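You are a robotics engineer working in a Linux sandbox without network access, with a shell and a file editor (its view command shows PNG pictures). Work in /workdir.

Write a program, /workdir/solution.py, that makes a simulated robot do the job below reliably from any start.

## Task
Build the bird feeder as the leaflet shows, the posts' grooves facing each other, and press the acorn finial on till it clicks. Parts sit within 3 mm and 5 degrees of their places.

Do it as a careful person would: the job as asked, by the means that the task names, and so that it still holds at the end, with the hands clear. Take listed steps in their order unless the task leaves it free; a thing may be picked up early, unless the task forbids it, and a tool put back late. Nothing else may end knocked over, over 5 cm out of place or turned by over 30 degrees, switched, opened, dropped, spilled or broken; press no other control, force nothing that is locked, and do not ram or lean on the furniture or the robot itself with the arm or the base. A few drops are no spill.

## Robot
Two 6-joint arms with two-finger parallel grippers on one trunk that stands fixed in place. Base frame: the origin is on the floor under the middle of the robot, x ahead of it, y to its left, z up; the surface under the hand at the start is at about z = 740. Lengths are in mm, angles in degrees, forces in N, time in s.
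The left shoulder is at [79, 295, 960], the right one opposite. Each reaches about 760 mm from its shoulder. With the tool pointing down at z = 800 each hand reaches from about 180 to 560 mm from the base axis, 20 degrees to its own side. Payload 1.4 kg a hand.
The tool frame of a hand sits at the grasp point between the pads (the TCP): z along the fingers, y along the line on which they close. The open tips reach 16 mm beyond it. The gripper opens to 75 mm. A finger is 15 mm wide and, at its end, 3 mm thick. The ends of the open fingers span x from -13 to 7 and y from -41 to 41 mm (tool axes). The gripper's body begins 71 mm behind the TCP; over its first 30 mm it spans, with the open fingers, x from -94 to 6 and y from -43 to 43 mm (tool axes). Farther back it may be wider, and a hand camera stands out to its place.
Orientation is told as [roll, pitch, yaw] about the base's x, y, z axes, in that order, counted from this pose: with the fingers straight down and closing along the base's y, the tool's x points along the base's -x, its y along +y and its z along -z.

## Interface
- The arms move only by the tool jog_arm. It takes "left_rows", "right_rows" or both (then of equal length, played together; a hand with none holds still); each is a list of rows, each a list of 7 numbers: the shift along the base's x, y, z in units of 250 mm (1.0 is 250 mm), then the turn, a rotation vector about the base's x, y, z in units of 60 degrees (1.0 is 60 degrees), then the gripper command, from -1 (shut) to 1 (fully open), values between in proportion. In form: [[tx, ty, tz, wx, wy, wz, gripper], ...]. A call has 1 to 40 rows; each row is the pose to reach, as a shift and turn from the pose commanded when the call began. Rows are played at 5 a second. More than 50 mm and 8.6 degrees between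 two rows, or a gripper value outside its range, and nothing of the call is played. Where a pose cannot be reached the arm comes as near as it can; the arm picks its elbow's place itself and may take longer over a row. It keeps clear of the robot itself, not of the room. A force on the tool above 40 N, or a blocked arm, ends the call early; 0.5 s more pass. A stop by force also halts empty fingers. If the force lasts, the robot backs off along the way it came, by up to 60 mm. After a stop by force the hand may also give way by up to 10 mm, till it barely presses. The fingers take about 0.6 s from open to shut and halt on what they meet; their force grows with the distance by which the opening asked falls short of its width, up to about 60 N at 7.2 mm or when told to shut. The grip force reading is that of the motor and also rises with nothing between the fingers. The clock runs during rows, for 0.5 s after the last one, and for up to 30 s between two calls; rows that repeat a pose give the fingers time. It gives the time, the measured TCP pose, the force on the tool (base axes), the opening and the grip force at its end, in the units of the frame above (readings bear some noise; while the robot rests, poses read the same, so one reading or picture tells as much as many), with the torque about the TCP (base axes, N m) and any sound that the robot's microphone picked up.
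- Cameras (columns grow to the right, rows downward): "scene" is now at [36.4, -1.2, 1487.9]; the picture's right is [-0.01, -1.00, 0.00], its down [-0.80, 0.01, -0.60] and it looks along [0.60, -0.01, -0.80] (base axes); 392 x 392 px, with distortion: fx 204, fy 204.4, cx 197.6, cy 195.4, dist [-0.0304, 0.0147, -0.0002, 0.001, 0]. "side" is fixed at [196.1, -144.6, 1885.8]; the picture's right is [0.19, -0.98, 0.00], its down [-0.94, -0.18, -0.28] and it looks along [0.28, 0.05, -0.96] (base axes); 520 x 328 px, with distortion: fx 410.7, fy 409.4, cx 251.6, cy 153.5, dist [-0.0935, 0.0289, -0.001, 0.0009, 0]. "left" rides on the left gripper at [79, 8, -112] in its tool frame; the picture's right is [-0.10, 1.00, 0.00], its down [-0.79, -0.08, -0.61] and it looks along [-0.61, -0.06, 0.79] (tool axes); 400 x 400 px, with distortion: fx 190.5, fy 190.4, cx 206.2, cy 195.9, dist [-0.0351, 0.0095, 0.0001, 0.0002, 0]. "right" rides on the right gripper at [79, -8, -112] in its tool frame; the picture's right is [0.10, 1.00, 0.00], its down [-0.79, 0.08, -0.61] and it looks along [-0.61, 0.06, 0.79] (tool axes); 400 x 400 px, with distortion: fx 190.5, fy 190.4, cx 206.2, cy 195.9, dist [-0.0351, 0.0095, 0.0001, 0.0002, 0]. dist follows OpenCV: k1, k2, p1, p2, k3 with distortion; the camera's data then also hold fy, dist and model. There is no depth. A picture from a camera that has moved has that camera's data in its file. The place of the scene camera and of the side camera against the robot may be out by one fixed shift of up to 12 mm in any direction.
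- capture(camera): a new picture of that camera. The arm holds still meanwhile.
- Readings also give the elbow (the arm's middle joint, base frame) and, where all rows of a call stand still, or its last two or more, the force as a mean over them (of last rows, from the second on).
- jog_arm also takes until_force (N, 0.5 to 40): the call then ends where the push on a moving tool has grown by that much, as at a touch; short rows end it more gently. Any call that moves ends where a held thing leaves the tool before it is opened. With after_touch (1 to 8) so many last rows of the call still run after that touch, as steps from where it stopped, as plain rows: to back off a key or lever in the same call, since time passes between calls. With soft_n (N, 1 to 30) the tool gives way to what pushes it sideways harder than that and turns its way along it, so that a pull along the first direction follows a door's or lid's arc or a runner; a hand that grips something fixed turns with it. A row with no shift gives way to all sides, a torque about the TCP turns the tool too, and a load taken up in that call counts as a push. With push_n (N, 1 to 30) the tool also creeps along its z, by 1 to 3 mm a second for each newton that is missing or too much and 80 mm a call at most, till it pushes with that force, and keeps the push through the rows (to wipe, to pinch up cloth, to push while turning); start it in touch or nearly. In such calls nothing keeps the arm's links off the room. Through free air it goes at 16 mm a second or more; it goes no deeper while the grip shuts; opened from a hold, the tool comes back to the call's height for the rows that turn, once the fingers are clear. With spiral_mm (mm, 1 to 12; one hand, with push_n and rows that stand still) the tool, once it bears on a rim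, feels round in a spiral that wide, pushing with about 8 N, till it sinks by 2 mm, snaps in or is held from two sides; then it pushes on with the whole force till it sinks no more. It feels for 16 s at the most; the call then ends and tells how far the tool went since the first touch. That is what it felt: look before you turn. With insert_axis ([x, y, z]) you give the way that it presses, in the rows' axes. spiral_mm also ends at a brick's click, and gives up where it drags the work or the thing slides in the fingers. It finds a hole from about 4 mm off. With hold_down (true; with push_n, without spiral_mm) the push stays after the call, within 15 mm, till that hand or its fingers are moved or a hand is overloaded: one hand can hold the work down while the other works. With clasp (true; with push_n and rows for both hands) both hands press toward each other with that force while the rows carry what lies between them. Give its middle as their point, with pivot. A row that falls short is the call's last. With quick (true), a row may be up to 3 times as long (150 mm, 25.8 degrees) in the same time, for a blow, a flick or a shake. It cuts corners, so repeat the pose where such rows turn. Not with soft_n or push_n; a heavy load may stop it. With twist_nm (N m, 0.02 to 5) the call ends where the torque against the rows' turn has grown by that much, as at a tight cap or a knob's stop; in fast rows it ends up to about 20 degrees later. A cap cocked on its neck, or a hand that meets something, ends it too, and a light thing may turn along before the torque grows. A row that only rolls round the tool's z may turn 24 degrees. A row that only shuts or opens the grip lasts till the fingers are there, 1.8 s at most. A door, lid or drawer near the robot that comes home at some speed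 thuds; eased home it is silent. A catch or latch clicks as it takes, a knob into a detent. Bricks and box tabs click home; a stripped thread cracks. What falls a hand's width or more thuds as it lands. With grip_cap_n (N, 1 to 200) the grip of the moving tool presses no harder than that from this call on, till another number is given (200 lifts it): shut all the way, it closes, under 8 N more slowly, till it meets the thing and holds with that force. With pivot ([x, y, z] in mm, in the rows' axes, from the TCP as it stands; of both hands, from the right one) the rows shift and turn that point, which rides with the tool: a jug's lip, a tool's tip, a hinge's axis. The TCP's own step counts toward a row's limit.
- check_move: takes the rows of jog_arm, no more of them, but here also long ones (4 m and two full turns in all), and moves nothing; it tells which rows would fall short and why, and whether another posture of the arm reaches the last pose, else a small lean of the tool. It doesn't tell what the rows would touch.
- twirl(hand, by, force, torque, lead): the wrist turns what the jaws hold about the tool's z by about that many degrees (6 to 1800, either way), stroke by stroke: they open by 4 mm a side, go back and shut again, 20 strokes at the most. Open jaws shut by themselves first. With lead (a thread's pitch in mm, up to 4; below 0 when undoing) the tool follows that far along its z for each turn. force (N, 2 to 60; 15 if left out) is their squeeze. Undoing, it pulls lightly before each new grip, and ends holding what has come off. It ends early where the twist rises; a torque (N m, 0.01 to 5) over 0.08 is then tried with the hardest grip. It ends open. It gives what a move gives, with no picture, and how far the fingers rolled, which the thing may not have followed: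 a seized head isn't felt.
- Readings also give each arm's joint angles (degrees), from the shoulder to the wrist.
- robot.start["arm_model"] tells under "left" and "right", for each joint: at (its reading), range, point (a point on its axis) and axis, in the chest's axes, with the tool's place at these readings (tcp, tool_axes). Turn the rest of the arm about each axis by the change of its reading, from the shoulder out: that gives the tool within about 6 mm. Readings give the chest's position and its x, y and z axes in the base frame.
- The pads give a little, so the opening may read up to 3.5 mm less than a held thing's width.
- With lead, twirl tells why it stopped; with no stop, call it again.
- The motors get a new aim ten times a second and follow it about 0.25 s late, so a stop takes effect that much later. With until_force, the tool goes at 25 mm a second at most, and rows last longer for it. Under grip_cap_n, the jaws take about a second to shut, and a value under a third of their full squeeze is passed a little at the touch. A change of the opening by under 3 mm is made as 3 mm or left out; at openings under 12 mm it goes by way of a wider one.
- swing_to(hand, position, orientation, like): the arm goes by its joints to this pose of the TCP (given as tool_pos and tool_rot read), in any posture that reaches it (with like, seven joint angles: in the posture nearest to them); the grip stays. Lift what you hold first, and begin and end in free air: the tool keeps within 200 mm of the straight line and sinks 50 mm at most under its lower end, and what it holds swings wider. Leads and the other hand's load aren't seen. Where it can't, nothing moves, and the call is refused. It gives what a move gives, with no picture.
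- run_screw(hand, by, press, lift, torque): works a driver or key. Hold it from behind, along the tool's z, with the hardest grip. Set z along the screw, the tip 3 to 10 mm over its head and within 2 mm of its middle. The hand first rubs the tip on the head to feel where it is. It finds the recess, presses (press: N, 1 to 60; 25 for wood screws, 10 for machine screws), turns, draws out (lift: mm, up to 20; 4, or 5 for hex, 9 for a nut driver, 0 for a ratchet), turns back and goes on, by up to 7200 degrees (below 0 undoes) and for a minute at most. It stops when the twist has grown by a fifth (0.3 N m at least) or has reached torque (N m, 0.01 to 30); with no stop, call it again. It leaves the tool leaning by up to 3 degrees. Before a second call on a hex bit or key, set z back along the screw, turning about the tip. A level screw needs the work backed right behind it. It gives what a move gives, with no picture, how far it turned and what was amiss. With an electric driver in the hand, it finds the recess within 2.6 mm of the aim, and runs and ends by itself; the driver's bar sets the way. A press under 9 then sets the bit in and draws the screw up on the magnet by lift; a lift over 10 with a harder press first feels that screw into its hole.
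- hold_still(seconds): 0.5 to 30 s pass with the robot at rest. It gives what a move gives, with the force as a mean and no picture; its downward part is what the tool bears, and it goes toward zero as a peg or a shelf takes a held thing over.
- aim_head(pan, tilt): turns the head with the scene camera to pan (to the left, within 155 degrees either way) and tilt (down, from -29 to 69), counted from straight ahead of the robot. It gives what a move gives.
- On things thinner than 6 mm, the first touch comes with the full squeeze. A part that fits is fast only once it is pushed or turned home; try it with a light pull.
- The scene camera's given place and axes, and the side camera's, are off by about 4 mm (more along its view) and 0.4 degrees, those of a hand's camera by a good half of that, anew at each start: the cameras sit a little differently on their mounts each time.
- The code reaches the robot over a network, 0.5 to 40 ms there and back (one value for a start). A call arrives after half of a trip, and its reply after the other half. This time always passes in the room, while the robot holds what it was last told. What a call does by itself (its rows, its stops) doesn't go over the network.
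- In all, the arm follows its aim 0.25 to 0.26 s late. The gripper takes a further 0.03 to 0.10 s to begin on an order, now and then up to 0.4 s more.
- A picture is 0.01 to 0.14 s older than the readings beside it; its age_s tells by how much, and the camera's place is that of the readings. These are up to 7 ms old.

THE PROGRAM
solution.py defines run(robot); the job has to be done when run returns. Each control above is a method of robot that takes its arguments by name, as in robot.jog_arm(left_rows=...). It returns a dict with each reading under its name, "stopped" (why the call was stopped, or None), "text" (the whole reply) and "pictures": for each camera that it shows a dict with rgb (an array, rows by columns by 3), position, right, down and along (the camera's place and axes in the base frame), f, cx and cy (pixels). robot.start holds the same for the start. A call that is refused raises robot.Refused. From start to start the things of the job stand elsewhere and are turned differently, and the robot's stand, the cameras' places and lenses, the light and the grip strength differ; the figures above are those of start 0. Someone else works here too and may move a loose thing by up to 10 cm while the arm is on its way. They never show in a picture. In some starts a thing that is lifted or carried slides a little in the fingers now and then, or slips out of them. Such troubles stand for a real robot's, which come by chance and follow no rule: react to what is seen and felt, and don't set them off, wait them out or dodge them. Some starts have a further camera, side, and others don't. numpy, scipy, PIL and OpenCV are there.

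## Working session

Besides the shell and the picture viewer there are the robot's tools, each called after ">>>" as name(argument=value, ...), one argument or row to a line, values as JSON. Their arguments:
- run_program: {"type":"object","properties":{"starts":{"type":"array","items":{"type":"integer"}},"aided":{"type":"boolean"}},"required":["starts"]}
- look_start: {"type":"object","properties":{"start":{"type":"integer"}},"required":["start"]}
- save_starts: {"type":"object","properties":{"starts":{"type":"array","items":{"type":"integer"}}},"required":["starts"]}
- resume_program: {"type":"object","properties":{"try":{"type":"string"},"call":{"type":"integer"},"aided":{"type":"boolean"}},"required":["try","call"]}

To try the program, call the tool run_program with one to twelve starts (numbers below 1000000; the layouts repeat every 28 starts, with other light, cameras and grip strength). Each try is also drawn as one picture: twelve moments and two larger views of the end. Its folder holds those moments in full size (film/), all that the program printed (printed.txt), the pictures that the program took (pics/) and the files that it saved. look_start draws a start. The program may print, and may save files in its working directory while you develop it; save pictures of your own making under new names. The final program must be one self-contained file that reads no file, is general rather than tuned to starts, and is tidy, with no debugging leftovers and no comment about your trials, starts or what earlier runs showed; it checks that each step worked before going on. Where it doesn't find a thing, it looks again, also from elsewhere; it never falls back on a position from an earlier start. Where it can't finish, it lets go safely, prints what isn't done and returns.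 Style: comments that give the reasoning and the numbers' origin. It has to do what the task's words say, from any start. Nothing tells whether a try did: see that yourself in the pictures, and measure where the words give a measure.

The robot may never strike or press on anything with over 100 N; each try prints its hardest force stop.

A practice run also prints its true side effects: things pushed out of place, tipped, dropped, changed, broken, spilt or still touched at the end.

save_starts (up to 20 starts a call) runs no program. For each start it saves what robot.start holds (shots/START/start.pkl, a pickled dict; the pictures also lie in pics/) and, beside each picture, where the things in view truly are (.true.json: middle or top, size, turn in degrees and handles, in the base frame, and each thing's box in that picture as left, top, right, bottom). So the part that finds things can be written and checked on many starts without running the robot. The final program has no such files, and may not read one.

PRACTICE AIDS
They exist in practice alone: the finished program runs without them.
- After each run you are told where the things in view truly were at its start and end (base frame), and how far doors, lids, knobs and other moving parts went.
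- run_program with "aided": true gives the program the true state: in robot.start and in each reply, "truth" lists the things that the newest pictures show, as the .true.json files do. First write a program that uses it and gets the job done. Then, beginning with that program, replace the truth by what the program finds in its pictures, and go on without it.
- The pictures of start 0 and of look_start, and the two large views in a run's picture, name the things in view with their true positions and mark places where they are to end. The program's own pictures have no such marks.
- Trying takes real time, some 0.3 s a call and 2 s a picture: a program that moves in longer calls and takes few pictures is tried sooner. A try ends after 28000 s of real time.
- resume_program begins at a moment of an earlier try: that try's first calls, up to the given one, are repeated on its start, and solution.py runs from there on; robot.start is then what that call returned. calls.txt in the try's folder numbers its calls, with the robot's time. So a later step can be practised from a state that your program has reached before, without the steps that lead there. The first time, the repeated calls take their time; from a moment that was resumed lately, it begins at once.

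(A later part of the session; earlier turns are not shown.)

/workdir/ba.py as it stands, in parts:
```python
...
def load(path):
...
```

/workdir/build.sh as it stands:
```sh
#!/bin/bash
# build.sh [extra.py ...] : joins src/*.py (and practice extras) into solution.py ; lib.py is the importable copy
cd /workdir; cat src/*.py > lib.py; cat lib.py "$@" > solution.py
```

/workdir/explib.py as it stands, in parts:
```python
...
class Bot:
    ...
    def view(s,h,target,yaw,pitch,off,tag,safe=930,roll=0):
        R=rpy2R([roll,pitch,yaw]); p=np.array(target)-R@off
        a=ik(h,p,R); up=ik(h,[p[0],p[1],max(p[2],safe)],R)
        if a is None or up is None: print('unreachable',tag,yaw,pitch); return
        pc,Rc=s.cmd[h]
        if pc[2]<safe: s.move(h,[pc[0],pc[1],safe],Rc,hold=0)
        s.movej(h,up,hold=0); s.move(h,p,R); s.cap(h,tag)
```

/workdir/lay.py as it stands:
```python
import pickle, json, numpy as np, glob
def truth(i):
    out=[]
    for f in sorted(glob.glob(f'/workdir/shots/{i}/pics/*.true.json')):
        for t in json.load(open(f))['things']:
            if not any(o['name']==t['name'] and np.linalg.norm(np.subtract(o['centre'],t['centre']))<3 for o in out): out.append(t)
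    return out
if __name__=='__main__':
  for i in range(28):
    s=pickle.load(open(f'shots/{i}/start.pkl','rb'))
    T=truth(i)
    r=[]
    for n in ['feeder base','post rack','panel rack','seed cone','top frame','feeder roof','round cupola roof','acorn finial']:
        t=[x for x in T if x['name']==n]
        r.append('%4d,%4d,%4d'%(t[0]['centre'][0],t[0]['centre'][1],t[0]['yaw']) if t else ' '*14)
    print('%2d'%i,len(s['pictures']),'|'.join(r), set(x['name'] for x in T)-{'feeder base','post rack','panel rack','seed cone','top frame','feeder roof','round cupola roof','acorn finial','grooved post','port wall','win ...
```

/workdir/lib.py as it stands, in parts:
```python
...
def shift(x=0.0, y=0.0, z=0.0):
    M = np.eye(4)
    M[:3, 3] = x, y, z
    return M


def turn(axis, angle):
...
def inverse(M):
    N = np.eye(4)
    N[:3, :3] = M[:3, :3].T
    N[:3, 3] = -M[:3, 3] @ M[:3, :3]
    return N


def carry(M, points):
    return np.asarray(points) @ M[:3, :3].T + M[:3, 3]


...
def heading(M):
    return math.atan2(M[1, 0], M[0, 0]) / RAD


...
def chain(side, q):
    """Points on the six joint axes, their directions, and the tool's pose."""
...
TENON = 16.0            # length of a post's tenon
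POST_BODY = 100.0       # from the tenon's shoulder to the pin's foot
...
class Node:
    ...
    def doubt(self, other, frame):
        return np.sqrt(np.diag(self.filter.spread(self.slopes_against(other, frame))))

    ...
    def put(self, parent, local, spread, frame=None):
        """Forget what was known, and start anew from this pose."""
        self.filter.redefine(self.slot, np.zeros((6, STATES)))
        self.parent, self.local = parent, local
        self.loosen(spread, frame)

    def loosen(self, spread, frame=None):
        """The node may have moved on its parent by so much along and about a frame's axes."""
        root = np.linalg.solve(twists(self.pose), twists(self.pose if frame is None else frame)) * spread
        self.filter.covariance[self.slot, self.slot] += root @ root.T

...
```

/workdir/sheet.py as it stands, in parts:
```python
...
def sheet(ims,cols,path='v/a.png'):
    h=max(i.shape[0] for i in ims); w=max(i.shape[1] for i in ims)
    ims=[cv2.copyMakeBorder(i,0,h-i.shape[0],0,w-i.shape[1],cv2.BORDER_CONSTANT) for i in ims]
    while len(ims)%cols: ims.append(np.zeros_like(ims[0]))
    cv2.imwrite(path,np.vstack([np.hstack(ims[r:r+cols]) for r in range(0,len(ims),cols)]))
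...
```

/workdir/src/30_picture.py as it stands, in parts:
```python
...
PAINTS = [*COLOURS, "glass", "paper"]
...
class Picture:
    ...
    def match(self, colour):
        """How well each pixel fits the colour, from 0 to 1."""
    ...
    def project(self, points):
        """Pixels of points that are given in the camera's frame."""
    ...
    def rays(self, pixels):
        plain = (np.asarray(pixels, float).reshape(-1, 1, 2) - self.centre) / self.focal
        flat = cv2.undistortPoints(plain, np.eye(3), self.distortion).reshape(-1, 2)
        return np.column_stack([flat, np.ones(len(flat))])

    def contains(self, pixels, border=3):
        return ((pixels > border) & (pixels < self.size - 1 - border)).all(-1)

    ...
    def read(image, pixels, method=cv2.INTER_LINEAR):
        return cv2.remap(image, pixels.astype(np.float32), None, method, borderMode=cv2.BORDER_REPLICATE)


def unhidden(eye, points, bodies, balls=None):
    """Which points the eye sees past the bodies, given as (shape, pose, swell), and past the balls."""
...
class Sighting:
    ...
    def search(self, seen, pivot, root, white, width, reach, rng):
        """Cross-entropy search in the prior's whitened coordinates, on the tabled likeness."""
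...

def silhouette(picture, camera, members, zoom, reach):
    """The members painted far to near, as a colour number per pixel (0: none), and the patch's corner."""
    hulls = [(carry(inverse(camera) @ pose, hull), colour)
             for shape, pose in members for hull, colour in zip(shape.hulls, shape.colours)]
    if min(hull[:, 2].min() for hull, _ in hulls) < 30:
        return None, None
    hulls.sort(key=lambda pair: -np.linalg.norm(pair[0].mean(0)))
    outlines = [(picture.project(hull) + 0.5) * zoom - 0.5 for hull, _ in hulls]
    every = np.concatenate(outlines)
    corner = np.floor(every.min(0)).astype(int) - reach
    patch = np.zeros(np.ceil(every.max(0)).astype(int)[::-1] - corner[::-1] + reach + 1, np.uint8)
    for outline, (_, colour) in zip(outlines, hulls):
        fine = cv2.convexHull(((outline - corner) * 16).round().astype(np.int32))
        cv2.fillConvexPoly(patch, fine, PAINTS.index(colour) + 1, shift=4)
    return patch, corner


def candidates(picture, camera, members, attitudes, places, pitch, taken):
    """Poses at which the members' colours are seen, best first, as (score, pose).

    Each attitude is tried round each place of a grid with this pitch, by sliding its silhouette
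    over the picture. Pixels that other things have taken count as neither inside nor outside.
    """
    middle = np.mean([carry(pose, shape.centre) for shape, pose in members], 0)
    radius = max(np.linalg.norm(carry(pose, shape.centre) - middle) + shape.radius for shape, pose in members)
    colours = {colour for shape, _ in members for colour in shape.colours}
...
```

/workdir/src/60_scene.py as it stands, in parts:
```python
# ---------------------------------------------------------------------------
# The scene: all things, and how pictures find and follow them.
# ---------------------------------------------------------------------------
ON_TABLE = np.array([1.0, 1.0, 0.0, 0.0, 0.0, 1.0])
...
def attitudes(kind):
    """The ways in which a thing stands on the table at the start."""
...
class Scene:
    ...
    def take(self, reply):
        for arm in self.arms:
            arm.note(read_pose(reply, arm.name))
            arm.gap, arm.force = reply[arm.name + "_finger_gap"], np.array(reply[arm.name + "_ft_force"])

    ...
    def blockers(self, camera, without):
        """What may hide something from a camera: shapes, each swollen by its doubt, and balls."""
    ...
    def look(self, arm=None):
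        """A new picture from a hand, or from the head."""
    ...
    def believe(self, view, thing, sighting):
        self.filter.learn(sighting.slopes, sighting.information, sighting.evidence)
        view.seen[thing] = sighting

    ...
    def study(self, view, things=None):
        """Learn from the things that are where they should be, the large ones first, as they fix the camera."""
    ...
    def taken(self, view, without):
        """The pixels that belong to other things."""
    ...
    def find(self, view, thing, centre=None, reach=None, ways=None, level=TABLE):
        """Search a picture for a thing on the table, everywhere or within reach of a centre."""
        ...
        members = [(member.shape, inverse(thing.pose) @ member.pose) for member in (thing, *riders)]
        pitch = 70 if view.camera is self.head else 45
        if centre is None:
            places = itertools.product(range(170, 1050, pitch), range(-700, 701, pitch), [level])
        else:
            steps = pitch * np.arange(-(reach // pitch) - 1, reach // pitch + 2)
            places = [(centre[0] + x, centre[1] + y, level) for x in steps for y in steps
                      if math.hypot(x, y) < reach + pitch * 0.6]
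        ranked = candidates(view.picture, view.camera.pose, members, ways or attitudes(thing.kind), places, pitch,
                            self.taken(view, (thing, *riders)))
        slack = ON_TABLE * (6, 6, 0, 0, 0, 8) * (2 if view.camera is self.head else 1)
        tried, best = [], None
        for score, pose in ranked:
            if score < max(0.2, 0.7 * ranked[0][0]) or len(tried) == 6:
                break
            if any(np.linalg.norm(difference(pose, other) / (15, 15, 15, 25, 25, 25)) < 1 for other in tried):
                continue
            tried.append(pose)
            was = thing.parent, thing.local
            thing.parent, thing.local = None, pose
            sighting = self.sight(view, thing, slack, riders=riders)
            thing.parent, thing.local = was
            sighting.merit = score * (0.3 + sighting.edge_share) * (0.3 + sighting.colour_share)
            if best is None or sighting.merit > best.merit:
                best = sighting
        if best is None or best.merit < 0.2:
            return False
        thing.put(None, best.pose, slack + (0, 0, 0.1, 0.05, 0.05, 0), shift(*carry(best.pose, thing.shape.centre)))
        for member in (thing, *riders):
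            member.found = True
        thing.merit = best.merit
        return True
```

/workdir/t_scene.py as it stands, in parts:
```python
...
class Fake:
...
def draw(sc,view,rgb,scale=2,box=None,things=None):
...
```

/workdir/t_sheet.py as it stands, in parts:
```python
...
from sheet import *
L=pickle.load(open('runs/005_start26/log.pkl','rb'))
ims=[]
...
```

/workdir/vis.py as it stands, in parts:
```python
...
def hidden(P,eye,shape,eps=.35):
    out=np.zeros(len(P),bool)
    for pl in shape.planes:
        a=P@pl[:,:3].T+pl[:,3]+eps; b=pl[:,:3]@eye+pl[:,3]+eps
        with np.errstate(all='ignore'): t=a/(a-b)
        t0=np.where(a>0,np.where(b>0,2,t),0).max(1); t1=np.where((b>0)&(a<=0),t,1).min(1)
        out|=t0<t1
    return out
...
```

```bash
cd /workdir && python - <<'E'
p='/workdir/src/30_picture.py'; s=open(p).read()
a=s.index('def candidates(')
s=s[:a]+'''class Search:
    """Finds where the members' colours are, by sliding their silhouette over a picture.

    Pixels that other things have taken count as outside.
    """

    BORDER = 120

    def __init__(self, picture, camera, members, pitch, taken):
        self.picture, self.camera, self.members, self.pitch = picture, camera, members, pitch
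        self.middle = np.mean([carry(pose, shape.centre) for shape, pose in members], 0)
        self.radius = max(np.linalg.norm(carry(pose, shape.centre) - self.middle) + shape.radius for shape, pose in members)
        self.colours = {colour for shape, _ in members for colour in shape.colours}
        self.main = picture.match(members[0][0].colour) * (1 - taken)
        self.layers = {colour: picture.match(colour) * (1 - 0.8 * taken) for colour in self.colours}
        self.layers["outside"] = (1 - self.main + np.maximum(picture.match("table"), taken)) / 2
        self.zoomed = {}

    def slide(self, name, zoom, mask, low, high):
        if (name, zoom) not in self.zoomed:
            layer = cv2.resize(self.layers[name], None, fx=zoom, fy=zoom,
                               interpolation=cv2.INTER_AREA if zoom < 1 else cv2.INTER_LINEAR)
            self.zoomed[name, zoom] = np.pad(layer, self.BORDER, constant_values=0.3)
        window = self.zoomed[name, zoom][low[1]:high[1], low[0]:high[0]]
        return cv2.matchTemplate(window, mask.astype(np.float32), cv2.TM_CCORR)

    def near(self, pose):
        """The best level shift of this pose within the pitch, as (score, pose)."""
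        point = carry(pose, self.middle)
        local = carry(inverse(self.camera), point)
        pixel = self.picture.project(local)
        if local[2] < 60 or not self.picture.contains(pixel, 0):
            return 0.0, pose
        scale = self.picture.focal[0] / local[2]
        (column, row), wide = pixel.astype(int), int((0.75 * self.pitch + self.radius / 2) * scale) + 2
        around = self.main[max(row - wide, 0):row + wide, max(column - wide, 0):column + wide]
        if around.sum() < 0.05 * (self.radius * scale) ** 2:
            return 0.0, pose
        zoom = 2.0 ** min(1, math.floor(math.log2(34 / (self.radius * scale))))
        reach = int(0.75 * self.pitch * scale * zoom) + 2
        patch, corner = silhouette(self.picture, self.camera, [(s, pose @ p) for s, p in self.members], zoom, 4)
        if patch is None:
            return 0.0, pose
        low, high = corner + self.BORDER - reach, corner + self.BORDER + reach + patch.shape[::-1]
        if low.min() < 0 or (high > self.picture.size * zoom + 2 * self.BORDER - 1).any():
            return 0.0, pose
        inside = (patch > 0).astype(np.uint8)
        ring = cv2.dilate(inside, np.ones((7, 7), np.uint8)) - inside
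        fits = sum(self.slide(colour, zoom, patch == PAINTS.index(colour) + 1, low, high) for colour in self.colours)
        _, score, _, at = cv2.minMaxLoc(fits / inside.sum() * self.slide("outside", zoom, ring, low, high) / ring.sum())
        ray = self.camera[:3, :3] @ self.picture.rays(pixel + (np.array(at) - reach) / zoom)[0]
        move = self.camera[:3, 3] + ray * (point[2] - self.camera[2, 3]) / min(ray[2], -1e-3) - point
        return score * (np.linalg.norm(move) < 2 * self.pitch), shift(*move) @ pose

    def ranked(self, places, attitudes):
        """All places in a few attitudes, then the best places in all of them; best first."""
        few = [attitudes[int(len(attitudes) * share)] for share in (0, 0.27, 0.62)][:len(attitudes)]
        rough = {place: max(self.near(shift(*place) @ way)[0] for way in few) for place in places}
        found = [self.near(shift(*place) @ way) for place in sorted(rough, key=rough.get)[-7:] for way in attitudes]
        return sorted(found, key=lambda pair: -pair[0])
'''
s=s.replace('''    hulls = [(carry(inverse(camera) @ pose, hull), colour)
             for shape, pose in members for hull, colour in zip(shape.hulls, shape.colours)]
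    if min(hull[:, 2].min() for hull, _ in hulls) < 30:
        return None, None
    hulls.sort(key=lambda pair: -np.linalg.norm(pair[0].mean(0)))
    outlines = [(picture.project(hull) + 0.5) * zoom - 0.5 for hull, _ in hulls]
    every = np.concatenate(outlines)
    corner = np.floor(every.min(0)).astype(int) - reach
    patch = np.zeros(np.ceil(every.max(0)).astype(int)[::-1] - corner[::-1] + reach + 1, np.uint8)
    for outline, (_, colour) in zip(outlines, hulls):
        fine = cv2.convexHull(((outline - corner) * 16).round().astype(np.int32))
        cv2.fillConvexPoly(patch, fine, PAINTS.index(colour) + 1, shift=4)
    return patch, corner
''','''    local = np.concatenate([carry(inverse(camera) @ pose, shape.corners) for shape, pose in members])
    if local[:, 2].min() < 30:
        return None, None
    pixels = (picture.project(local) + 0.5) * zoom - 0.5
    corner = np.floor(pixels.min(0)).astype(int) - border
    patch = np.zeros(np.ceil(pixels.max(0)).astype(int)[::-1] - corner[::-1] + border + 1, np.uint8)
    fine = ((pixels - corner) * 16).round().astype(np.int32)
    counts = np.array([len(hull) for shape, _ in members for hull in shape.hulls])
    starts, colours = np.cumsum(counts) - counts, [colour for shape, _ in members for colour in shape.colours]
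    for k in np.argsort(-np.linalg.norm(np.add.reduceat(local, starts), axis=1) / counts):
        outline = cv2.convexHull(fine[starts[k]:starts[k] + counts[k]])
        cv2.fillConvexPoly(patch, outline, PAINTS.index(colours[k]) + 1, shift=4)
    return patch, corner
''').replace('def silhouette(picture, camera, members, zoom, reach)','def silhouette(picture, camera, members, zoom, border)')
open(p,'w').write(s)
p='/workdir/src/60_scene.py'; s=open(p).read()
s=s.replace('''        ranked = candidates(view.picture, view.camera.pose, members, ways or attitudes(thing.kind), places, pitch,
                            self.taken(view, (thing, *riders)))
''','''        search = Search(view.picture, view.camera.pose, members, pitch, self.taken(view, (thing, *riders)))
        ranked = search.ranked(places, ways or attitudes(thing.kind))
''')
open(p,'w').write(s)
E
./build.sh; python t_scene.py 0 1 9 10 11 12 23 25 26 | cut -c1-200
cat > t_track.py <<'E'
from t_scene import *
import models0
st=pickle.load(open('shots/26/start.pkl','rb')); rb=Fake(st); sc=Scene(rb); v=sc.look()
for th in sc.loose: sc.find(v,th)
def stat(v,things):
    return ' '.join('%s:%d/%.2f/%.2f/%.0f%s'%(t.kind[:5],s.length,s.edge_share,s.colour_share,s.surprise,'' if s.good else '!') for t,s in things)
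rec=[]; _s=sc.sight
def sight(view,thing,*a,**k):
    s=_s(view,thing,*a,**k); rec.append((thing,s)); return s
sc.sight=sight
sc.study(v); print(stat(v,rec))
L=pickle.load(open('runs/005_start26/log.pkl','rb')); ims=[]
for tag,cmd,r in L:
    sc.take(r)
    if tag.startswith('cap'):
        rb.pics=r['pictures']; arm=sc.left if 'left' in tag else sc.right; t0=time.time(); rec.clear()
        v=sc.study(sc.look(arm)); a=stat(v,rec)
        if 'base' in tag and sc.base not in v.seen: print('refind',sc.find(v,sc.base,sc.base.middle,120)); sc.study(v)
        print(tag[4:],'%.1fs'%(time.time()-t0),a)
        ims.append(draw(sc,v,r['pictures'][arm.name]['rgb'],1,(50,0,350,200))[::-1,::-1])
sheet(ims,5)
for a in sc.arms: print(a.chain.bias)
for t in sc.things: print(t.kind,t.middle,round(heading(t.pose),1),t.doubt(None,t.pose))
E
python t_track.py
```

```text
0 4.4s leaflet 0.69 -1/0 | base 1.23 7/-1 | panel rack 0.89 9/0 | post rack 0.66 4/0 | roof 1.14 4/-1 | frame 1.07 7/0 | cupola 1.03 13/0 | cone 0.91 6/0 | acorn 0.82 7/0
1 4.2s leaflet 0.81 -1/0 | base 1.10 5/0 | panel rack 0.77 6/0 | post rack -- | roof 1.12 3/0 | frame 0.91 5/0 | cupola 1.09 8/0 | cone 1.09 3/0 | acorn 0.73 6/0
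9 4.0s leaflet 0.69 -1/0 | base 1.21 3/0 | panel rack 0.97 3/0 | post rack 0.82 3/0 | roof 1.10 4/0 | frame 1.04 2/0 | cupola 1.23 7/0 | cone 1.17 6/0 | acorn 0.90 3/0
10 4.4s leaflet 0.70 -1/0 | base 1.03 4/0 | panel rack 0.87 4/0 | post rack 0.62 6/0 | roof 1.02 8/0 | frame 0.79 7/0 | cupola 0.91 2/0 | cone 1.10 9/0 | acorn 0.67 10/0
11 4.5s leaflet 0.70 -1/0 | base 0.94 5/0 | panel rack 0.75 12/0 | post rack 0.70 6/0 | roof 1.09 10/1 | frame 0.87 9/0 | cupola 1.08 6/0 | cone 0.86 23/0 | acorn 0.84 2/0
12 4.7s leaflet 0.75 -1/0 | base 1.08 5/0 | panel rack 0.74 7/0 | post rack 0.73 -1/0 | roof 1.07 12/0 | frame 0.89 4/0 | cupola 1.04 4/0 | cone 1.11 7/0 | acorn 0.84 4/0
23 5.3s leaflet 0.72 -1/0 | base 1.04 2/0 | panel rack 0.80 3/0 | post rack 0.40 5/-1 | roof 1.09 9/0 | frame 0.87 5/0 | cupola 1.00 3/0 | cone 1.10 13/0 | acorn 0.54 9/0
25 4.6s leaflet 0.75 -1/0 | base 0.98 3/0 | panel rack 0.80 2/0 | post rack 0.77 6/0 | roof 1.01 6/0 | frame 0.94 5/0 | cupola 1.07 10/0 | cone 0.89 16/0 | acorn 0.80 6/0
26 4.9s leaflet 0.72 -1/0 | base 1.24 7/0 | panel rack 0.98 9/0 | post rack 0.67 7/0 | roof 0.60 9/0 | frame 1.07 7/0 | cupola 1.22 9/0 | cone 1.12 14/0 | acorn 0.92 10/0
panel:246/0.96/1.00/0 base:528/0.88/0.98/0 post :125/0.83/0.97/0 roof:104/0.84/0.99/0 frame:323/0.93/0.98/0 pane:69/0.68/0.50/0 post:108/0.78/0.94/0 pane:73/0.81/0.68/0 wall:78/0.81/0.89/0 post:100/0.80/0.88/1 wall:74/0.84/0.98/0 post:0/0.00/0.00/0! post:0/0.00/0.00/0!
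right frame 0.1s frame:1149/0.85/0.92/3 roof:87/0.65/0.98/10 base:455/0.78/0.88/11 cone:0/0.00/0.00/0! cupol:321/0.46/0.48/3! acorn:0/0.00/0.00/0!
right frame 0.1s frame:1406/0.88/0.92/3 roof:755/0.82/0.93/46! base:0/0.00/0.00/0! panel:0/0.00/0.00/0! post :0/0.00/0.00/0! cupol:54/0.43/0.46/5! cone:0/0.00/0.00/0! acorn:0/0.00/0.00/0! pane:0/0.00/0.00/0! post:0/0.00/0.00/0! pane:0/0.00/0.00/0! post:0/0.00/0.00/0! wall:0/0.00/0.00/0! post:0/0.00/0.00/0! wall:0/0.00/0.00/0! post:0/0.00/0.00/0!
right frame 0.1s frame:1281/0.82/0.92/3 roof:693/0.76/0.95/20
right roof 0.2s roof:1190/0.87/0.98/11 base:504/0.77/0.82/5 panel:141/0.51/0.95/8 post :29/0.90/0.97/0 cone:76/0.52/1.00/3 frame:129/0.51/0.28/3! acorn:81/0.93/0.96/1 post:0/0.00/0.00/0! pane:157/0.67/0.89/0 post:0/0.00/0.00/0! pane:119/0.15/0.98/0! post:0/0.00/0.00/0! wall:109/0.55/0.00/2! post:0/0.00/0.00/0! wall:101/0.97/0.55/1
right roof 0.1s roof:1187/0.75/0.95/6 cone:91/0.08/0.90/0!
right roof 0.0s roof:1233/0.91/1.00/5
right cone 0.2s base:1024/0.80/0.89/7 roof:0/0.00/0.00/0! post :55/0.89/0.98/0 panel:100/0.21/0.97/5! cone:155/0.43/0.91/13! acorn:180/0.51/0.99/12 post:152/0.62/0.67/0 post:0/0.00/0.00/0! post:0/0.00/0.00/0! post:0/0.00/0.00/0! pane:131/0.11/0.96/0! wall:128/0.84/0.53/10 pane:130/0.54/0.99/1 wall:128/0.81/0.53/2
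right cone 0.1s roof:824/0.81/0.98/12 base:339/0.71/0.80/2 cone:175/0.07/0.27/0! acorn:184/0.09/0.46/0!
right acorn 0.1s base:1007/0.80/0.85/4 roof:579/0.79/0.97/7 cone:117/0.17/0.49/0! acorn:131/0.36/0.61/9!
right acorn 0.1s roof:572/0.75/0.96/8 base:933/0.74/0.81/4 cone:99/0.22/0.51/2! acorn:127/0.12/0.45/0! frame:21/0.28/0.00/1!
right acorn 0.1s base:1037/0.85/0.83/4 post :46/1.00/0.95/1 panel:98/0.33/0.82/0! roof:174/0.36/0.94/3! cone:109/0.03/0.49/0! acorn:120/0.33/0.62/0! post:44/0.80/0.53/0 post:0/0.00/0.00/0! post:0/0.00/0.00/0! post:0/0.00/0.00/0! pane:133/0.64/0.99/1 pane:42/0.00/1.00/0! wall:41/1.00/0.00/4! wall:41/1.00/0.00/0!
right acorn 0.2s base:837/0.67/0.86/5 post :46/1.00/0.96/3 panel:208/0.57/0.77/1 cone:88/0.33/0.38/0! roof:387/0.91/1.00/1 acorn:113/0.32/0.59/1! post:234/0.81/0.97/2 post:136/0.66/0.98/2 post:127/0.68/1.00/2 post:123/0.83/1.00/2 pane:48/0.62/0.97/0 pane:33/0.73/0.93/0 wall:17/0.67/1.00/1! wall:0/0.00/0.00/0!
right acorn 0.1s base:387/0.43/0.75/0! post :0/0.00/0.00/0! panel:0/0.00/0.00/0! cone:186/0.27/0.49/2! acorn:150/0.76/1.00/34! cupol:152/0.75/0.75/3 post:0/0.00/0.00/0! post:38/0.55/0.98/2 pane:0/0.00/0.00/0! post:104/0.64/0.98/3 pane:0/0.00/0.00/0! wall:0/0.00/0.00/0! post:119/0.61/0.85/3 wall:0/0.00/0.00/0!
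right acorn 0.1s roof:45/0.87/1.00/2 frame:147/0.74/0.62/1 base:800/0.14/0.92/2! cone:184/0.18/0.24/1! acorn:123/0.25/0.43/0! cupol:258/0.11/0.46/0!
right cupola 0.1s roof:203/0.70/0.79/8 frame:967/0.87/0.88/16 base:498/0.22/0.65/2! cupol:310/0.09/0.34/0! cone:0/0.00/0.00/0! acorn:0/0.00/0.00/0!
right cupola 0.1s frame:510/0.66/0.95/2 base:159/0.42/1.00/4! panel:17/0.67/0.43/0! post :0/0.00/0.00/0! cupol:283/0.12/0.26/2! cone:78/0.28/0.69/3! acorn:69/0.36/0.49/3! pane:0/0.00/0.00/0! post:0/0.00/0.00/0! pane:0/0.00/0.00/0! post:0/0.00/0.00/0! wall:0/0.00/0.00/0! post:0/0.00/0.00/0! wall:0/0.00/0.00/0! post:0/0.00/0.00/0!
right cupola 0.1s base:435/0.13/0.73/1! frame:855/0.96/0.89/5 cupol:245/0.08/0.23/1! roof:300/0.41/0.91/3! cone:0/0.00/0.00/0! acorn:0/0.00/0.00/0!
refind True
right base 0.6s base:2089/0.12/0.53/4! post :206/0.86/0.98/7 panel:336/0.90/0.98/15 post:0/0.00/0.00/0! post:0/0.00/0.00/0! pane:272/0.69/0.94/0 pane:224/0.47/1.00/2! post:0/0.00/0.00/0! wall:192/0.92/0.67/2 post:38/0.77/0.91/0 wall:168/0.93/0.68/3
right base 0.1s base:2134/0.56/0.97/22 post :124/0.17/0.59/0! panel:53/0.34/0.20/0! post:15/0.20/0.42/0! post:0/0.00/0.00/0! pane:0/0.00/0.00/0! post:0/0.00/0.00/0! pane:0/0.00/0.00/0! post:0/0.00/0.00/0! wall:0/0.00/0.00/0! wall:0/0.00/0.00/0!
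right base 0.1s base:1218/0.55/1.00/9 post :159/0.83/0.96/6 panel:164/0.05/0.73/2! post:110/0.68/0.84/0 post:15/0.80/1.00/2! cone:56/0.15/0.00/0! post:0/0.00/0.00/0! post:0/0.00/0.00/0! pane:62/0.90/0.96/1 pane:0/0.00/0.00/0!
left post 0.1s post :222/0.68/0.97/3 base:580/0.28/0.76/3! post:558/0.19/0.59/2! post:971/0.15/0.59/7! post:560/0.15/0.67/0! post:512/0.21/0.70/3! roof:20/0.29/0.72/5! cone:136/0.34/0.34/8!
left post 0.2s post :303/0.21/0.40/1! base:518/0.45/0.77/8! panel:0/0.00/0.00/0! roof:0/0.00/0.00/0! post:495/0.27/0.61/6! frame:35/0.62/0.52/4 post:548/0.22/0.45/4! post:389/0.23/0.28/3! cone:19/0.39/0.42/3! pane:203/0.18/0.79/5! cupol:98/0.85/0.95/24
left post 0.1s post :409/0.07/0.12/0! post:375/0.25/0.45/7! post:321/0.21/0.68/6! post:271/0.32/0.73/15! post:201/0.27/0.89/17!
left post 0.1s panel:530/0.66/0.93/1 base:430/0.25/0.48/2! post :467/0.14/0.27/1! roof:0/0.00/0.00/0! frame:0/0.00/0.00/0! post:293/0.13/0.29/1! post:254/0.12/0.29/0! post:270/0.16/0.32/1! pane:197/0.38/0.62/9! wall:217/0.26/0.77/3! pane:174/0.09/0.48/0! cone:0/0.00/0.00/0! wall:171/0.14/0.97/0! cupol:0/0.00/0.00/0! post:94/0.15/0.00/0!
left post 0.1s post :274/0.59/0.79/37! panel:395/0.64/0.94/3 post:217/0.16/0.42/2! post:219/0.24/0.40/4! post:207/0.25/0.50/5! post:181/0.38/0.57/9! pane:281/0.17/0.71/7! wall:251/0.06/0.93/0! wall:232/0.09/0.98/1! pane:123/0.49/0.97/6!
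left panel 0.1s panel:399/0.71/0.89/34! post :363/0.12/0.17/0! base:574/0.31/0.39/10! wall:235/0.61/1.00/9 wall:250/0.35/1.00/6! pane:255/0.08/0.73/10! post:0/0.00/0.00/0! post:177/0.12/0.43/0! pane:327/0.01/0.79/1! post:468/0.22/0.61/1! post:129/0.20/0.19/1!
left panel 0.2s panel:405/0.17/0.49/15! post :376/0.10/0.35/2! base:404/0.26/0.46/1! roof:25/0.46/0.37/0! frame:356/0.51/0.62/6 wall:301/0.25/0.97/7! pane:277/0.29/0.59/4! post:144/0.12/0.28/0! post:264/0.26/0.52/7! pane:178/0.53/0.50/2 post:404/0.20/0.61/0! wall:280/0.36/0.96/1! post:388/0.32/0.61/2!
left panel 0.2s post :511/0.11/0.13/8! panel:265/0.16/0.91/0! base:502/0.25/0.48/6! roof:0/0.00/0.00/0! frame:0/0.00/0.00/0! wall:295/0.22/0.77/0! wall:283/0.01/0.82/0! post:577/0.09/0.54/0! pane:249/0.26/0.79/4! post:515/0.23/0.55/4! post:96/0.35/0.09/0! pane:194/0.27/0.86/4! post:273/0.10/0.14/0!
left panel 0.1s panel:308/0.26/0.48/8! post :543/0.28/0.42/13! wall:314/0.28/0.99/12! wall:300/0.26/1.00/1! post:473/0.09/0.64/8! post:408/0.13/0.66/10! post:300/0.24/0.59/11! pane:208/0.38/0.56/9! post:48/0.00/0.00/0!
left panel 0.1s panel:267/0.43/1.00/25! post :374/0.19/0.29/11! wall:231/0.35/0.98/12! wall:217/0.07/0.97/4! pane:214/0.00/0.01/0! post:271/0.10/0.41/10! post:328/0.15/0.22/0! post:77/0.04/0.00/0!
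[ 1.28  1.05  0.01  2.65  2.6  -0.99  0.   -0.01 -0.06 -0.17 -0.05 -0.   28.69 -8.42 50.91]
[-1.02 -2.33  0.6   2.77  1.27  1.22  0.    0.06  0.1   0.24  0.27  0.    9.   15.49 -2.75]
leaflet [717.88 -40.63 888.37] -1.6 [12.   12.    0.11  0.07  0.05 16.  ]
base [394.64 -48.78 758.52] 16.5 [1.87 1.38 0.09 0.04 0.05 0.35]
panel rack [297.57 237.88 757.9 ] -84.3 [1.42 2.87 0.1  0.05 0.04 0.35]
post rack [464.66 220.41 761.39] 69.5 [1.42 2.79 0.09 0.05 0.04 0.36]
roof [ 493.47 -392.94  794.31] 34.6 [2.34 1.57 0.09 0.04 0.04 0.35]
frame [ 281.05 -390.53  749.46] 6.9 [2.33 1.55 0.09 0.04 0.04 0.35]
cupola [ 272.54 -243.45  770.  ] -4.1 [2.07 1.65 0.1  0.05 0.05 2.09]
cone [ 539.14 -184.12  752.86] 0.2 [ 1.89  1.7   0.1   0.06  0.06 15.99]
acorn [ 466.76 -185.1   752.83] -37.6 [0.12 1.68 1.69 0.47 0.05 0.05]
post [432.87 136.19 821.6 ] 69.7 [1.44 2.39 0.11 0.15 0.24 0.63]
post [454.08 193.2  821.73] 69.6 [1.44 2.67 0.12 0.18 0.26 0.77]
post [474.99 248.29 822.04] 69.9 [1.45 2.95 0.13 0.21 0.35 0.81]
post [496.16 304.32 822.26] 70.3 [1.44 3.24 0.15 0.23 0.37 0.72]
wall [288.61 327.16 801.15] 5.6 [3.31 1.48 0.15 0.41 0.18 0.55]
wall [294.98 266.51 800.97] 5.4 [3.02 1.47 0.14 0.38 0.17 0.48]
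pane [300.37 207.42 800.83] 5.7 [2.75 1.47 0.14 0.42 0.19 0.55]
pane [306.46 147.47 800.66] 5.7 [2.49 1.47 0.14 0.4  0.15 0.52]
```

```bash
cd /workdir && python - <<'E'
p='/workdir/src/60_scene.py'; s=open(p).read()
s=s.replace('''            sighting.merit = score * (0.3 + sighting.edge_share) * (0.3 + sighting.colour_share)
            if best is None or sighting.merit > best.merit:
                best = sighting
        if best is None or best.merit < 0.2:
            return False
        thing.put(None, best.pose, slack + (0, 0, 0.1, 0.05, 0.05, 0), shift(*carry(best.pose, thing.shape.centre)))
        for member in (thing, *riders):
            member.found = True
        thing.merit = best.merit
        return True
''','''            merit = score * (0.3 + sighting.edge_share) * (0.3 + sighting.colour_share)
            if merit > best[0]:
                best = merit, pose, sighting
        thing.merit, pose, sighting = best
        if sighting is None:
            return False
        thing.put(None, pose, slack + (0, 0, 0.1, 0.05, 0.05, 0), shift(*carry(pose, thing.shape.centre)))
        self.believe(view, thing, sighting)
        if view.camera is self.head:
            thing.loosen(ON_TABLE * (2, 2, 0, 0, 0, 60 / thing.shape.radius), shift(*thing.middle))
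        for member in (thing, *riders):
            member.found, view.seen[member] = True, sighting
        return True
''').replace("tried, best = [], None","tried, best = [], (0.2, None, None)")
open(p,'w').write(s)
p='t_track.py'; s=open(p).read()
s=s.replace("for t,s in things)","for t,s in things if s.length>60)")
open(p,'w').write(s)
E
./build.sh; python t_scene.py 0 11 25 26 | cut -c1-200;python t_track.py
```

```text
0 4.7s leaflet 0.69 -1/0 | base 1.17 7/-1 | panel rack 0.87 9/0 | post rack 0.66 5/0 | roof 1.16 11/-1 | frame 1.00 10/0 | cupola 1.11 9/0 | cone 0.88 10/0 | acorn 0.82 8/0
11 4.6s leaflet 0.70 -1/0 | base 0.92 5/0 | panel rack 0.74 9/0 | post rack 0.70 7/0 | roof 1.13 14/0 | frame 0.95 9/0 | cupola 1.03 10/0 | cone 0.86 11/0 | acorn 0.79 7/0
25 5.1s leaflet 0.75 -1/0 | base 0.96 7/0 | panel rack 0.79 8/0 | post rack 0.75 7/0 | roof 1.00 6/0 | frame 0.92 4/0 | cupola 1.05 6/0 | cone 0.75 7/0 | acorn 0.80 5/0
26 4.4s leaflet 0.72 -1/0 | base 1.22 4/0 | panel rack 0.90 4/0 | post rack 0.64 5/0 | roof 0.57 7/0 | frame 1.08 5/1 | cupola 1.12 4/0 | cone 0.93 7/0 | acorn 0.89 7/0

right frame 0.1s frame:1149/0.85/0.92/2 roof:92/0.87/0.97/0 base:438/0.78/0.90/9 cupol:300/0.91/0.67/1
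right frame 0.1s frame:1406/0.89/0.92/2 roof:751/0.89/0.93/1
right frame 0.1s frame:1281/0.83/0.92/2 roof:666/0.85/0.97/1
right roof 0.2s roof:1187/0.87/0.98/8 base:500/0.78/0.82/3 panel:141/0.92/0.97/1 cone:114/0.95/0.97/3 frame:93/0.55/0.59/0 acorn:85/0.90/0.93/4 pane:155/0.55/0.90/1 pane:119/0.51/1.00/1 wall:110/0.67/0.14/3! wall:102/0.92/0.51/1
right roof 0.1s roof:1184/0.77/0.95/3 cone:173/0.97/0.90/2
right roof 0.0s roof:1233/0.91/1.00/3
right cone 0.1s base:1026/0.83/0.89/2 panel:100/0.88/0.98/1 cone:249/0.94/0.69/1 acorn:188/0.96/0.95/1 post:142/0.54/0.61/1 pane:130/0.53/0.96/2 wall:132/1.00/0.59/2 pane:131/0.79/1.00/1 wall:126/0.58/0.54/0
right cone 0.1s roof:824/0.82/0.98/4 base:344/0.69/0.82/1 cone:243/0.95/0.58/4 acorn:183/0.92/1.00/2
right acorn 0.1s base:1005/0.88/0.87/2 roof:581/0.80/0.98/0 cone:168/0.93/0.99/1 acorn:132/0.91/0.97/1
right acorn 0.1s roof:569/0.76/0.96/4 base:932/0.73/0.81/6 cone:150/0.98/0.88/0 acorn:126/0.93/1.00/0
right acorn 0.1s base:1031/0.88/0.83/2 panel:102/0.91/1.00/1 roof:174/0.36/0.94/1! cone:183/0.91/0.83/2 acorn:125/0.96/0.98/1 pane:131/0.77/1.00/2
right acorn 0.2s base:836/0.67/0.86/2 panel:210/0.91/0.97/1 cone:189/0.91/0.69/0 roof:387/0.92/1.00/1 acorn:118/0.89/1.00/1 post:237/0.81/0.98/2 post:142/0.65/0.99/1 post:135/0.70/0.99/2 post:126/0.89/0.99/1
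right acorn 0.1s base:378/0.39/0.76/0! cone:281/0.93/0.54/1 acorn:153/0.94/0.99/2 cupol:157/1.00/0.85/2 post:104/0.73/0.96/3 post:121/0.64/0.88/1
right acorn 0.1s frame:148/0.74/0.62/1 base:793/0.15/0.92/1! cone:237/0.97/0.66/6 acorn:124/0.93/1.00/4 cupol:233/0.93/0.88/1
right cupola 0.1s roof:215/0.67/0.78/1 frame:966/0.90/0.89/2 base:495/0.18/0.61/1! cupol:308/0.92/0.59/2
right cupola 0.1s frame:511/0.88/0.95/1 base:140/0.58/1.00/0 cupol:308/0.81/0.68/4 cone:134/0.95/0.95/10 acorn:83/0.77/0.90/0
right cupola 0.1s base:448/0.10/0.73/3! frame:853/0.96/0.89/3 roof:313/0.67/0.96/1 cupol:228/0.84/0.48/8
refind True
right base 0.6s base:2086/0.11/0.53/3! post :206/0.87/0.98/6 panel:337/0.98/0.99/1 pane:269/0.59/0.94/3 pane:220/0.74/1.00/0 wall:193/0.53/0.63/3 wall:167/0.91/0.64/4
refind True
right base 0.6s base:1710/0.19/0.58/3! post :60/1.00/0.99/7
right base 0.1s base:1243/0.87/0.98/5 post :155/0.98/0.96/0 panel:162/0.96/0.95/0 post:119/0.65/0.83/0 pane:62/0.90/1.00/0
left post 0.2s post :242/0.73/0.67/1 base:809/0.83/0.91/3 post:791/0.70/0.98/3 post:838/0.58/0.94/5 post:654/0.65/0.87/1 post:683/0.65/0.88/2 roof:126/0.62/0.96/1 cone:94/0.92/0.99/1
left post 0.2s panel:238/0.66/0.99/2 post :347/0.98/0.99/1 base:711/0.79/0.89/3 post:670/0.50/0.96/7! frame:189/0.94/0.46/1 post:581/0.52/0.95/5 post:486/0.51/0.95/0 pane:277/0.86/0.52/4 post:133/0.78/0.67/3 pane:232/0.93/1.00/0 cone:69/0.65/1.00/0 cupol:98/0.85/0.95/1
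left post 0.1s post :498/0.87/0.99/1 base:160/0.78/0.91/1 post:515/0.55/0.98/3 post:470/0.57/0.94/1 post:394/0.64/0.92/0 post:235/0.53/0.90/0
left post 0.1s post :413/1.00/0.94/2 panel:619/0.82/0.99/0 base:311/0.83/0.90/2 post:226/0.54/0.95/3 post:280/0.65/0.98/0 post:255/0.59/0.89/0 pane:232/0.83/0.73/0 pane:76/0.64/0.65/0 wall:267/0.78/0.97/5 wall:105/0.51/1.00/3
left post 0.1s post :444/1.00/0.96/2 panel:450/0.83/0.98/1 post:239/0.39/0.94/2! post:250/0.76/0.95/2 post:229/0.82/0.91/1 post:164/0.90/0.71/2 pane:256/0.89/0.97/1 wall:232/0.76/1.00/0 pane:121/0.80/0.99/1 wall:210/0.77/0.98/2
left panel 0.1s panel:720/1.00/0.99/4 post :316/0.95/0.99/1 wall:295/0.89/0.98/1 wall:301/0.92/0.98/4 base:402/0.74/0.85/1 pane:364/0.85/0.92/1 post:108/0.67/0.96/0 post:563/0.58/0.91/0 pane:334/0.93/0.71/0
left panel 0.1s panel:647/0.70/1.00/1 post :326/0.98/0.98/1 base:279/0.79/0.84/11 wall:375/0.91/0.99/4 frame:335/0.91/0.68/0 wall:344/0.79/1.00/1 pane:251/0.86/0.91/0 pane:159/0.79/0.88/0 post:68/0.78/0.94/0 post:172/0.63/0.97/0 post:346/0.44/0.96/0! post:310/0.53/0.94/0
left panel 0.1s panel:322/0.98/0.92/1 post :419/1.00/0.99/1 base:157/0.69/0.90/1 wall:364/0.88/0.97/1 wall:289/0.81/0.99/0 pane:206/0.71/0.80/0 post:677/0.56/0.96/4 post:545/0.57/0.95/0 pane:155/0.52/0.80/0 post:63/0.91/0.92/0
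left panel 0.1s panel:329/0.94/0.99/0 post :498/1.00/0.97/0 wall:370/0.87/0.96/2 wall:347/0.82/0.92/1 pane:316/0.93/0.72/0 post:468/0.70/0.85/1 post:256/0.72/0.83/0 post:384/0.58/0.90/0
left panel 0.1s panel:234/1.00/1.00/0 post :332/0.99/0.98/0 wall:307/0.88/0.95/0 wall:261/0.92/0.96/0 post:169/0.56/0.97/0 post:209/0.60/0.93/0
[ 0.07 -0.35 -0.11  0.55  0.36  1.98  0.    0.03  0.02  0.14 -0.14  0.    5.79  9.1   0.01]
[-0.46 -0.98  0.36  2.32  1.13  1.13  0.    0.04  0.1   0.24  0.23  0.   17.53  6.98 -1.82]
leaflet [721.99 -40.08 872.51] -1.5 [2.82 2.85 0.1  0.05 0.05 0.54]
base [399.58 -62.59 758.03] 15.8 [1.47 0.98 0.07 0.04 0.04 0.3 ]
panel rack [301.7  229.3  754.04] -83.7 [1.04 2.44 0.08 0.04 0.03 0.3 ]
post rack [468.89 216.08 752.97] 69.9 [1.09 2.27 0.08 0.05 0.03 0.3 ]
roof [ 503.35 -397.57  787.02] 35.1 [1.86 1.21 0.08 0.04 0.03 0.3 ]
frame [ 289.42 -397.07  745.91] 7.5 [1.91 1.28 0.08 0.04 0.04 0.3 ]
cupola [ 261.44 -248.03  749.1 ] 3.5 [1.54 1.28 0.08 0.05 0.05 0.68]
cone [ 542.13 -207.99  757.92] -0.1 [1.49 1.08 0.06 0.05 0.05 0.63]
acorn [ 474.93 -197.37  751.57] -39.3 [0.08 1.24 1.26 0.33 0.05 0.05]
post [438.07 131.28 813.56] 69.8 [1.1  1.92 0.08 0.08 0.07 0.37]
post [458.8  187.83 813.52] 70.0 [1.09 2.15 0.09 0.07 0.06 0.36]
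post [479.4  244.29 813.51] 69.9 [1.1  2.4  0.1  0.1  0.07 0.37]
post [500.18 300.85 813.59] 70.2 [1.09 2.66 0.12 0.1  0.09 0.4 ]
wall [292.   318.75 797.05] 6.3 [2.83 1.06 0.12 0.12 0.1  0.31]
wall [298.4  259.1  797.14] 6.2 [2.57 1.06 0.11 0.12 0.11 0.31]
pane [304.95 199.39 796.96] 6.2 [2.32 1.05 0.11 0.11 0.11 0.32]
pane [311.66 139.56 796.97] 6.3 [2.08 1.06 0.11 0.16 0.11 0.33]
```

```bash
cd /workdir && python - <<'E'
p='/workdir/src/60_scene.py'; s=open(p).read()
s+='''
    def sample(self, view, thing, image, points):
        """An image's values at points of a thing; nan where they are hidden."""
        points, eye = carry(thing.pose, points), view.camera.pose
        bodies, balls = self.blockers(view.camera, [thing])
        local = carry(inverse(eye), points)
        pixels = view.picture.project(local)
        shown = (unhidden(eye[:3, 3], points, bodies + [(thing.shape, thing.pose, -0.35)], balls)
                 & view.picture.contains(pixels) & (local[:, 2] > 20))
        return np.where(shown, Picture.read(image, pixels[None])[0], np.nan)

    def grooves(self, view, post):
        """For the post's +x, +y, -x and -y faces: how much darker the middle is than the flanks, and the weight of that."""
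        top = TENON + POST_BODY
        middle = np.array([(12, 0, z) for z in range(30, 112, 9)] + [(8.5, 0, top), (9.7, 0, top), (11, 0, top)])
        shade = np.log(view.picture.light.mean(2) + 0.004)
        result = np.zeros((4, 2))
        for k in range(4):
            face = post.pose @ turn("z", 90 * k)
            lines = [carry(turn("z", 90 * k), middle + (0, y, 0)) for y in (-7.3, -1, 1, 7.3)]
            left, near, far, right = (self.sample(view, post, shade, line) for line in lines)
            dark = np.minimum(left, right) - np.minimum(near, far)
            pixels = [view.picture.project(carry(inverse(view.camera.pose) @ post.pose, line)) for line in lines[::3]]
            along = np.gradient(pixels[0], axis=0)
            along[-3:] = pixels[0][-1] - pixels[0][-3]
            along[-4] = along[-5]
            width = np.abs(np.cross(along, pixels[1] - pixels[0])) / np.linalg.norm(along, axis=1) * 5.2 / 14.6
            weight = np.clip(width - 1.2, 0, 2) * np.isfinite(dark)
            result[k] = np.nansum(np.clip(dark, -0.3, 0.8) * weight), weight.sum()
        return result
'''
open(p,'w').write(s)
p='t_track.py'; s=open(p).read()
s=s.replace("print(tag[4:],'%.1fs'%(time.time()-t0),a)","print(tag[4:],[t['centre'] for t in r['truth'] if t['name']=='feeder base'] if 'base' in tag else '',' | '.join(' '.join('%5.2f/%2d'%(a/max(b,1e-6),b) for a,b in sc.grooves(v,p)) for p in sc.posts if p in v.seen)) if 'left' in tag or 'base' in tag else 0")
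s=s.replace("print('refind',sc.find(v,sc.base,sc.base.middle,120))","print('refind',sc.find(v,sc.base,sc.base.middle,120),sc.base.merit,sc.base.middle,v.seen[sc.base].edge_share)")
s=s[:s.index('for a in sc.arms')]
open(p,'w').write(s)
E
./build.sh; python -W ignore t_track.py
```

```text
refind True 0.2112874260980683 [424.82   2.78 758.01] 0.16855930486139836
right base [[396.0, -70.0, 758.0]]  0.00/ 0  0.00/ 0  0.00/ 0  0.00/ 0
refind True 0.9457466343996018 [400.31 -62.73 758.02] 0.8519593956417486
right base [[396.0, -70.0, 758.0]] 
right base [[396.0, -70.0, 758.0]]  0.00/ 0  0.00/ 0  0.80/ 6  0.00/ 0
left post   0.00/17  0.04/26  0.48/ 6  0.00/ 0 |  0.08/ 6 -0.09/26  0.74/ 6  0.00/ 0 | -0.05/ 6  0.07/26  0.70/11  0.00/ 0 | -0.01/ 2 -0.11/26  0.77/26  0.00/ 0
left post   0.10/26  0.00/ 7  0.00/ 0  0.59/ 6 |  0.21/26 -0.10/25  0.03/ 2  0.19/ 4 |  0.00/ 0  0.00/ 0  0.00/ 0  0.00/ 0
left post  -0.22/ 6  0.09/26  0.80/ 6 -0.14/ 2 |  0.33/ 4 -0.09/26  0.77/25 -0.02/ 2 |  0.00/ 0  0.04/ 9  0.78/26  0.55/ 4 |  0.00/ 0 -0.17/ 2  0.00/ 0  0.00/ 0
left post   0.09/22  0.12/ 6  0.00/ 0  0.80/ 6 |  0.25/26 -0.17/ 6  0.41/ 6  0.80/ 6 |  0.02/10  0.05/ 6  0.13/ 6  0.80/ 8
left post   0.15/ 6 -0.05/ 6  0.74/26  0.80/ 6 |  0.00/ 0 -0.10/ 6  0.79/22  0.68/ 6 |  0.00/ 0 -0.08/ 4  0.80/14  0.72/ 4
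left panel  -0.28/ 3  0.08/26  0.25/ 3  0.00/ 0 |  0.00/ 0  0.05/ 8  0.00/ 0  0.00/ 0
left panel   0.09/ 0 -0.03/12  0.00/ 0  0.00/ 0 |  0.00/ 0  0.00/ 0  0.00/ 0  0.00/ 0 |  0.00/ 0 -0.05/10  0.00/ 0  0.00/ 0
left panel   0.17/ 0  0.00/ 0  0.00/ 0  0.00/ 0 |  0.16/10 -0.09/24  0.00/ 0  0.00/ 0 |  0.04/ 3  0.06/26  0.36/ 2  0.00/ 0 |  0.00/ 0  0.00/ 0  0.00/ 0  0.00/ 0
left panel   0.20/ 1 -0.13/16  0.39/ 0  0.00/ 0 | -0.13/ 1  0.05/25  0.59/11  0.00/ 0 |  0.00/ 0 -0.06/ 8  0.69/10  0.00/ 0
left panel   0.00/ 0  0.14/ 4  0.00/ 0  0.00/ 0 |  0.00/ 0 -0.00/ 8  0.80/ 2  0.00/ 0
```

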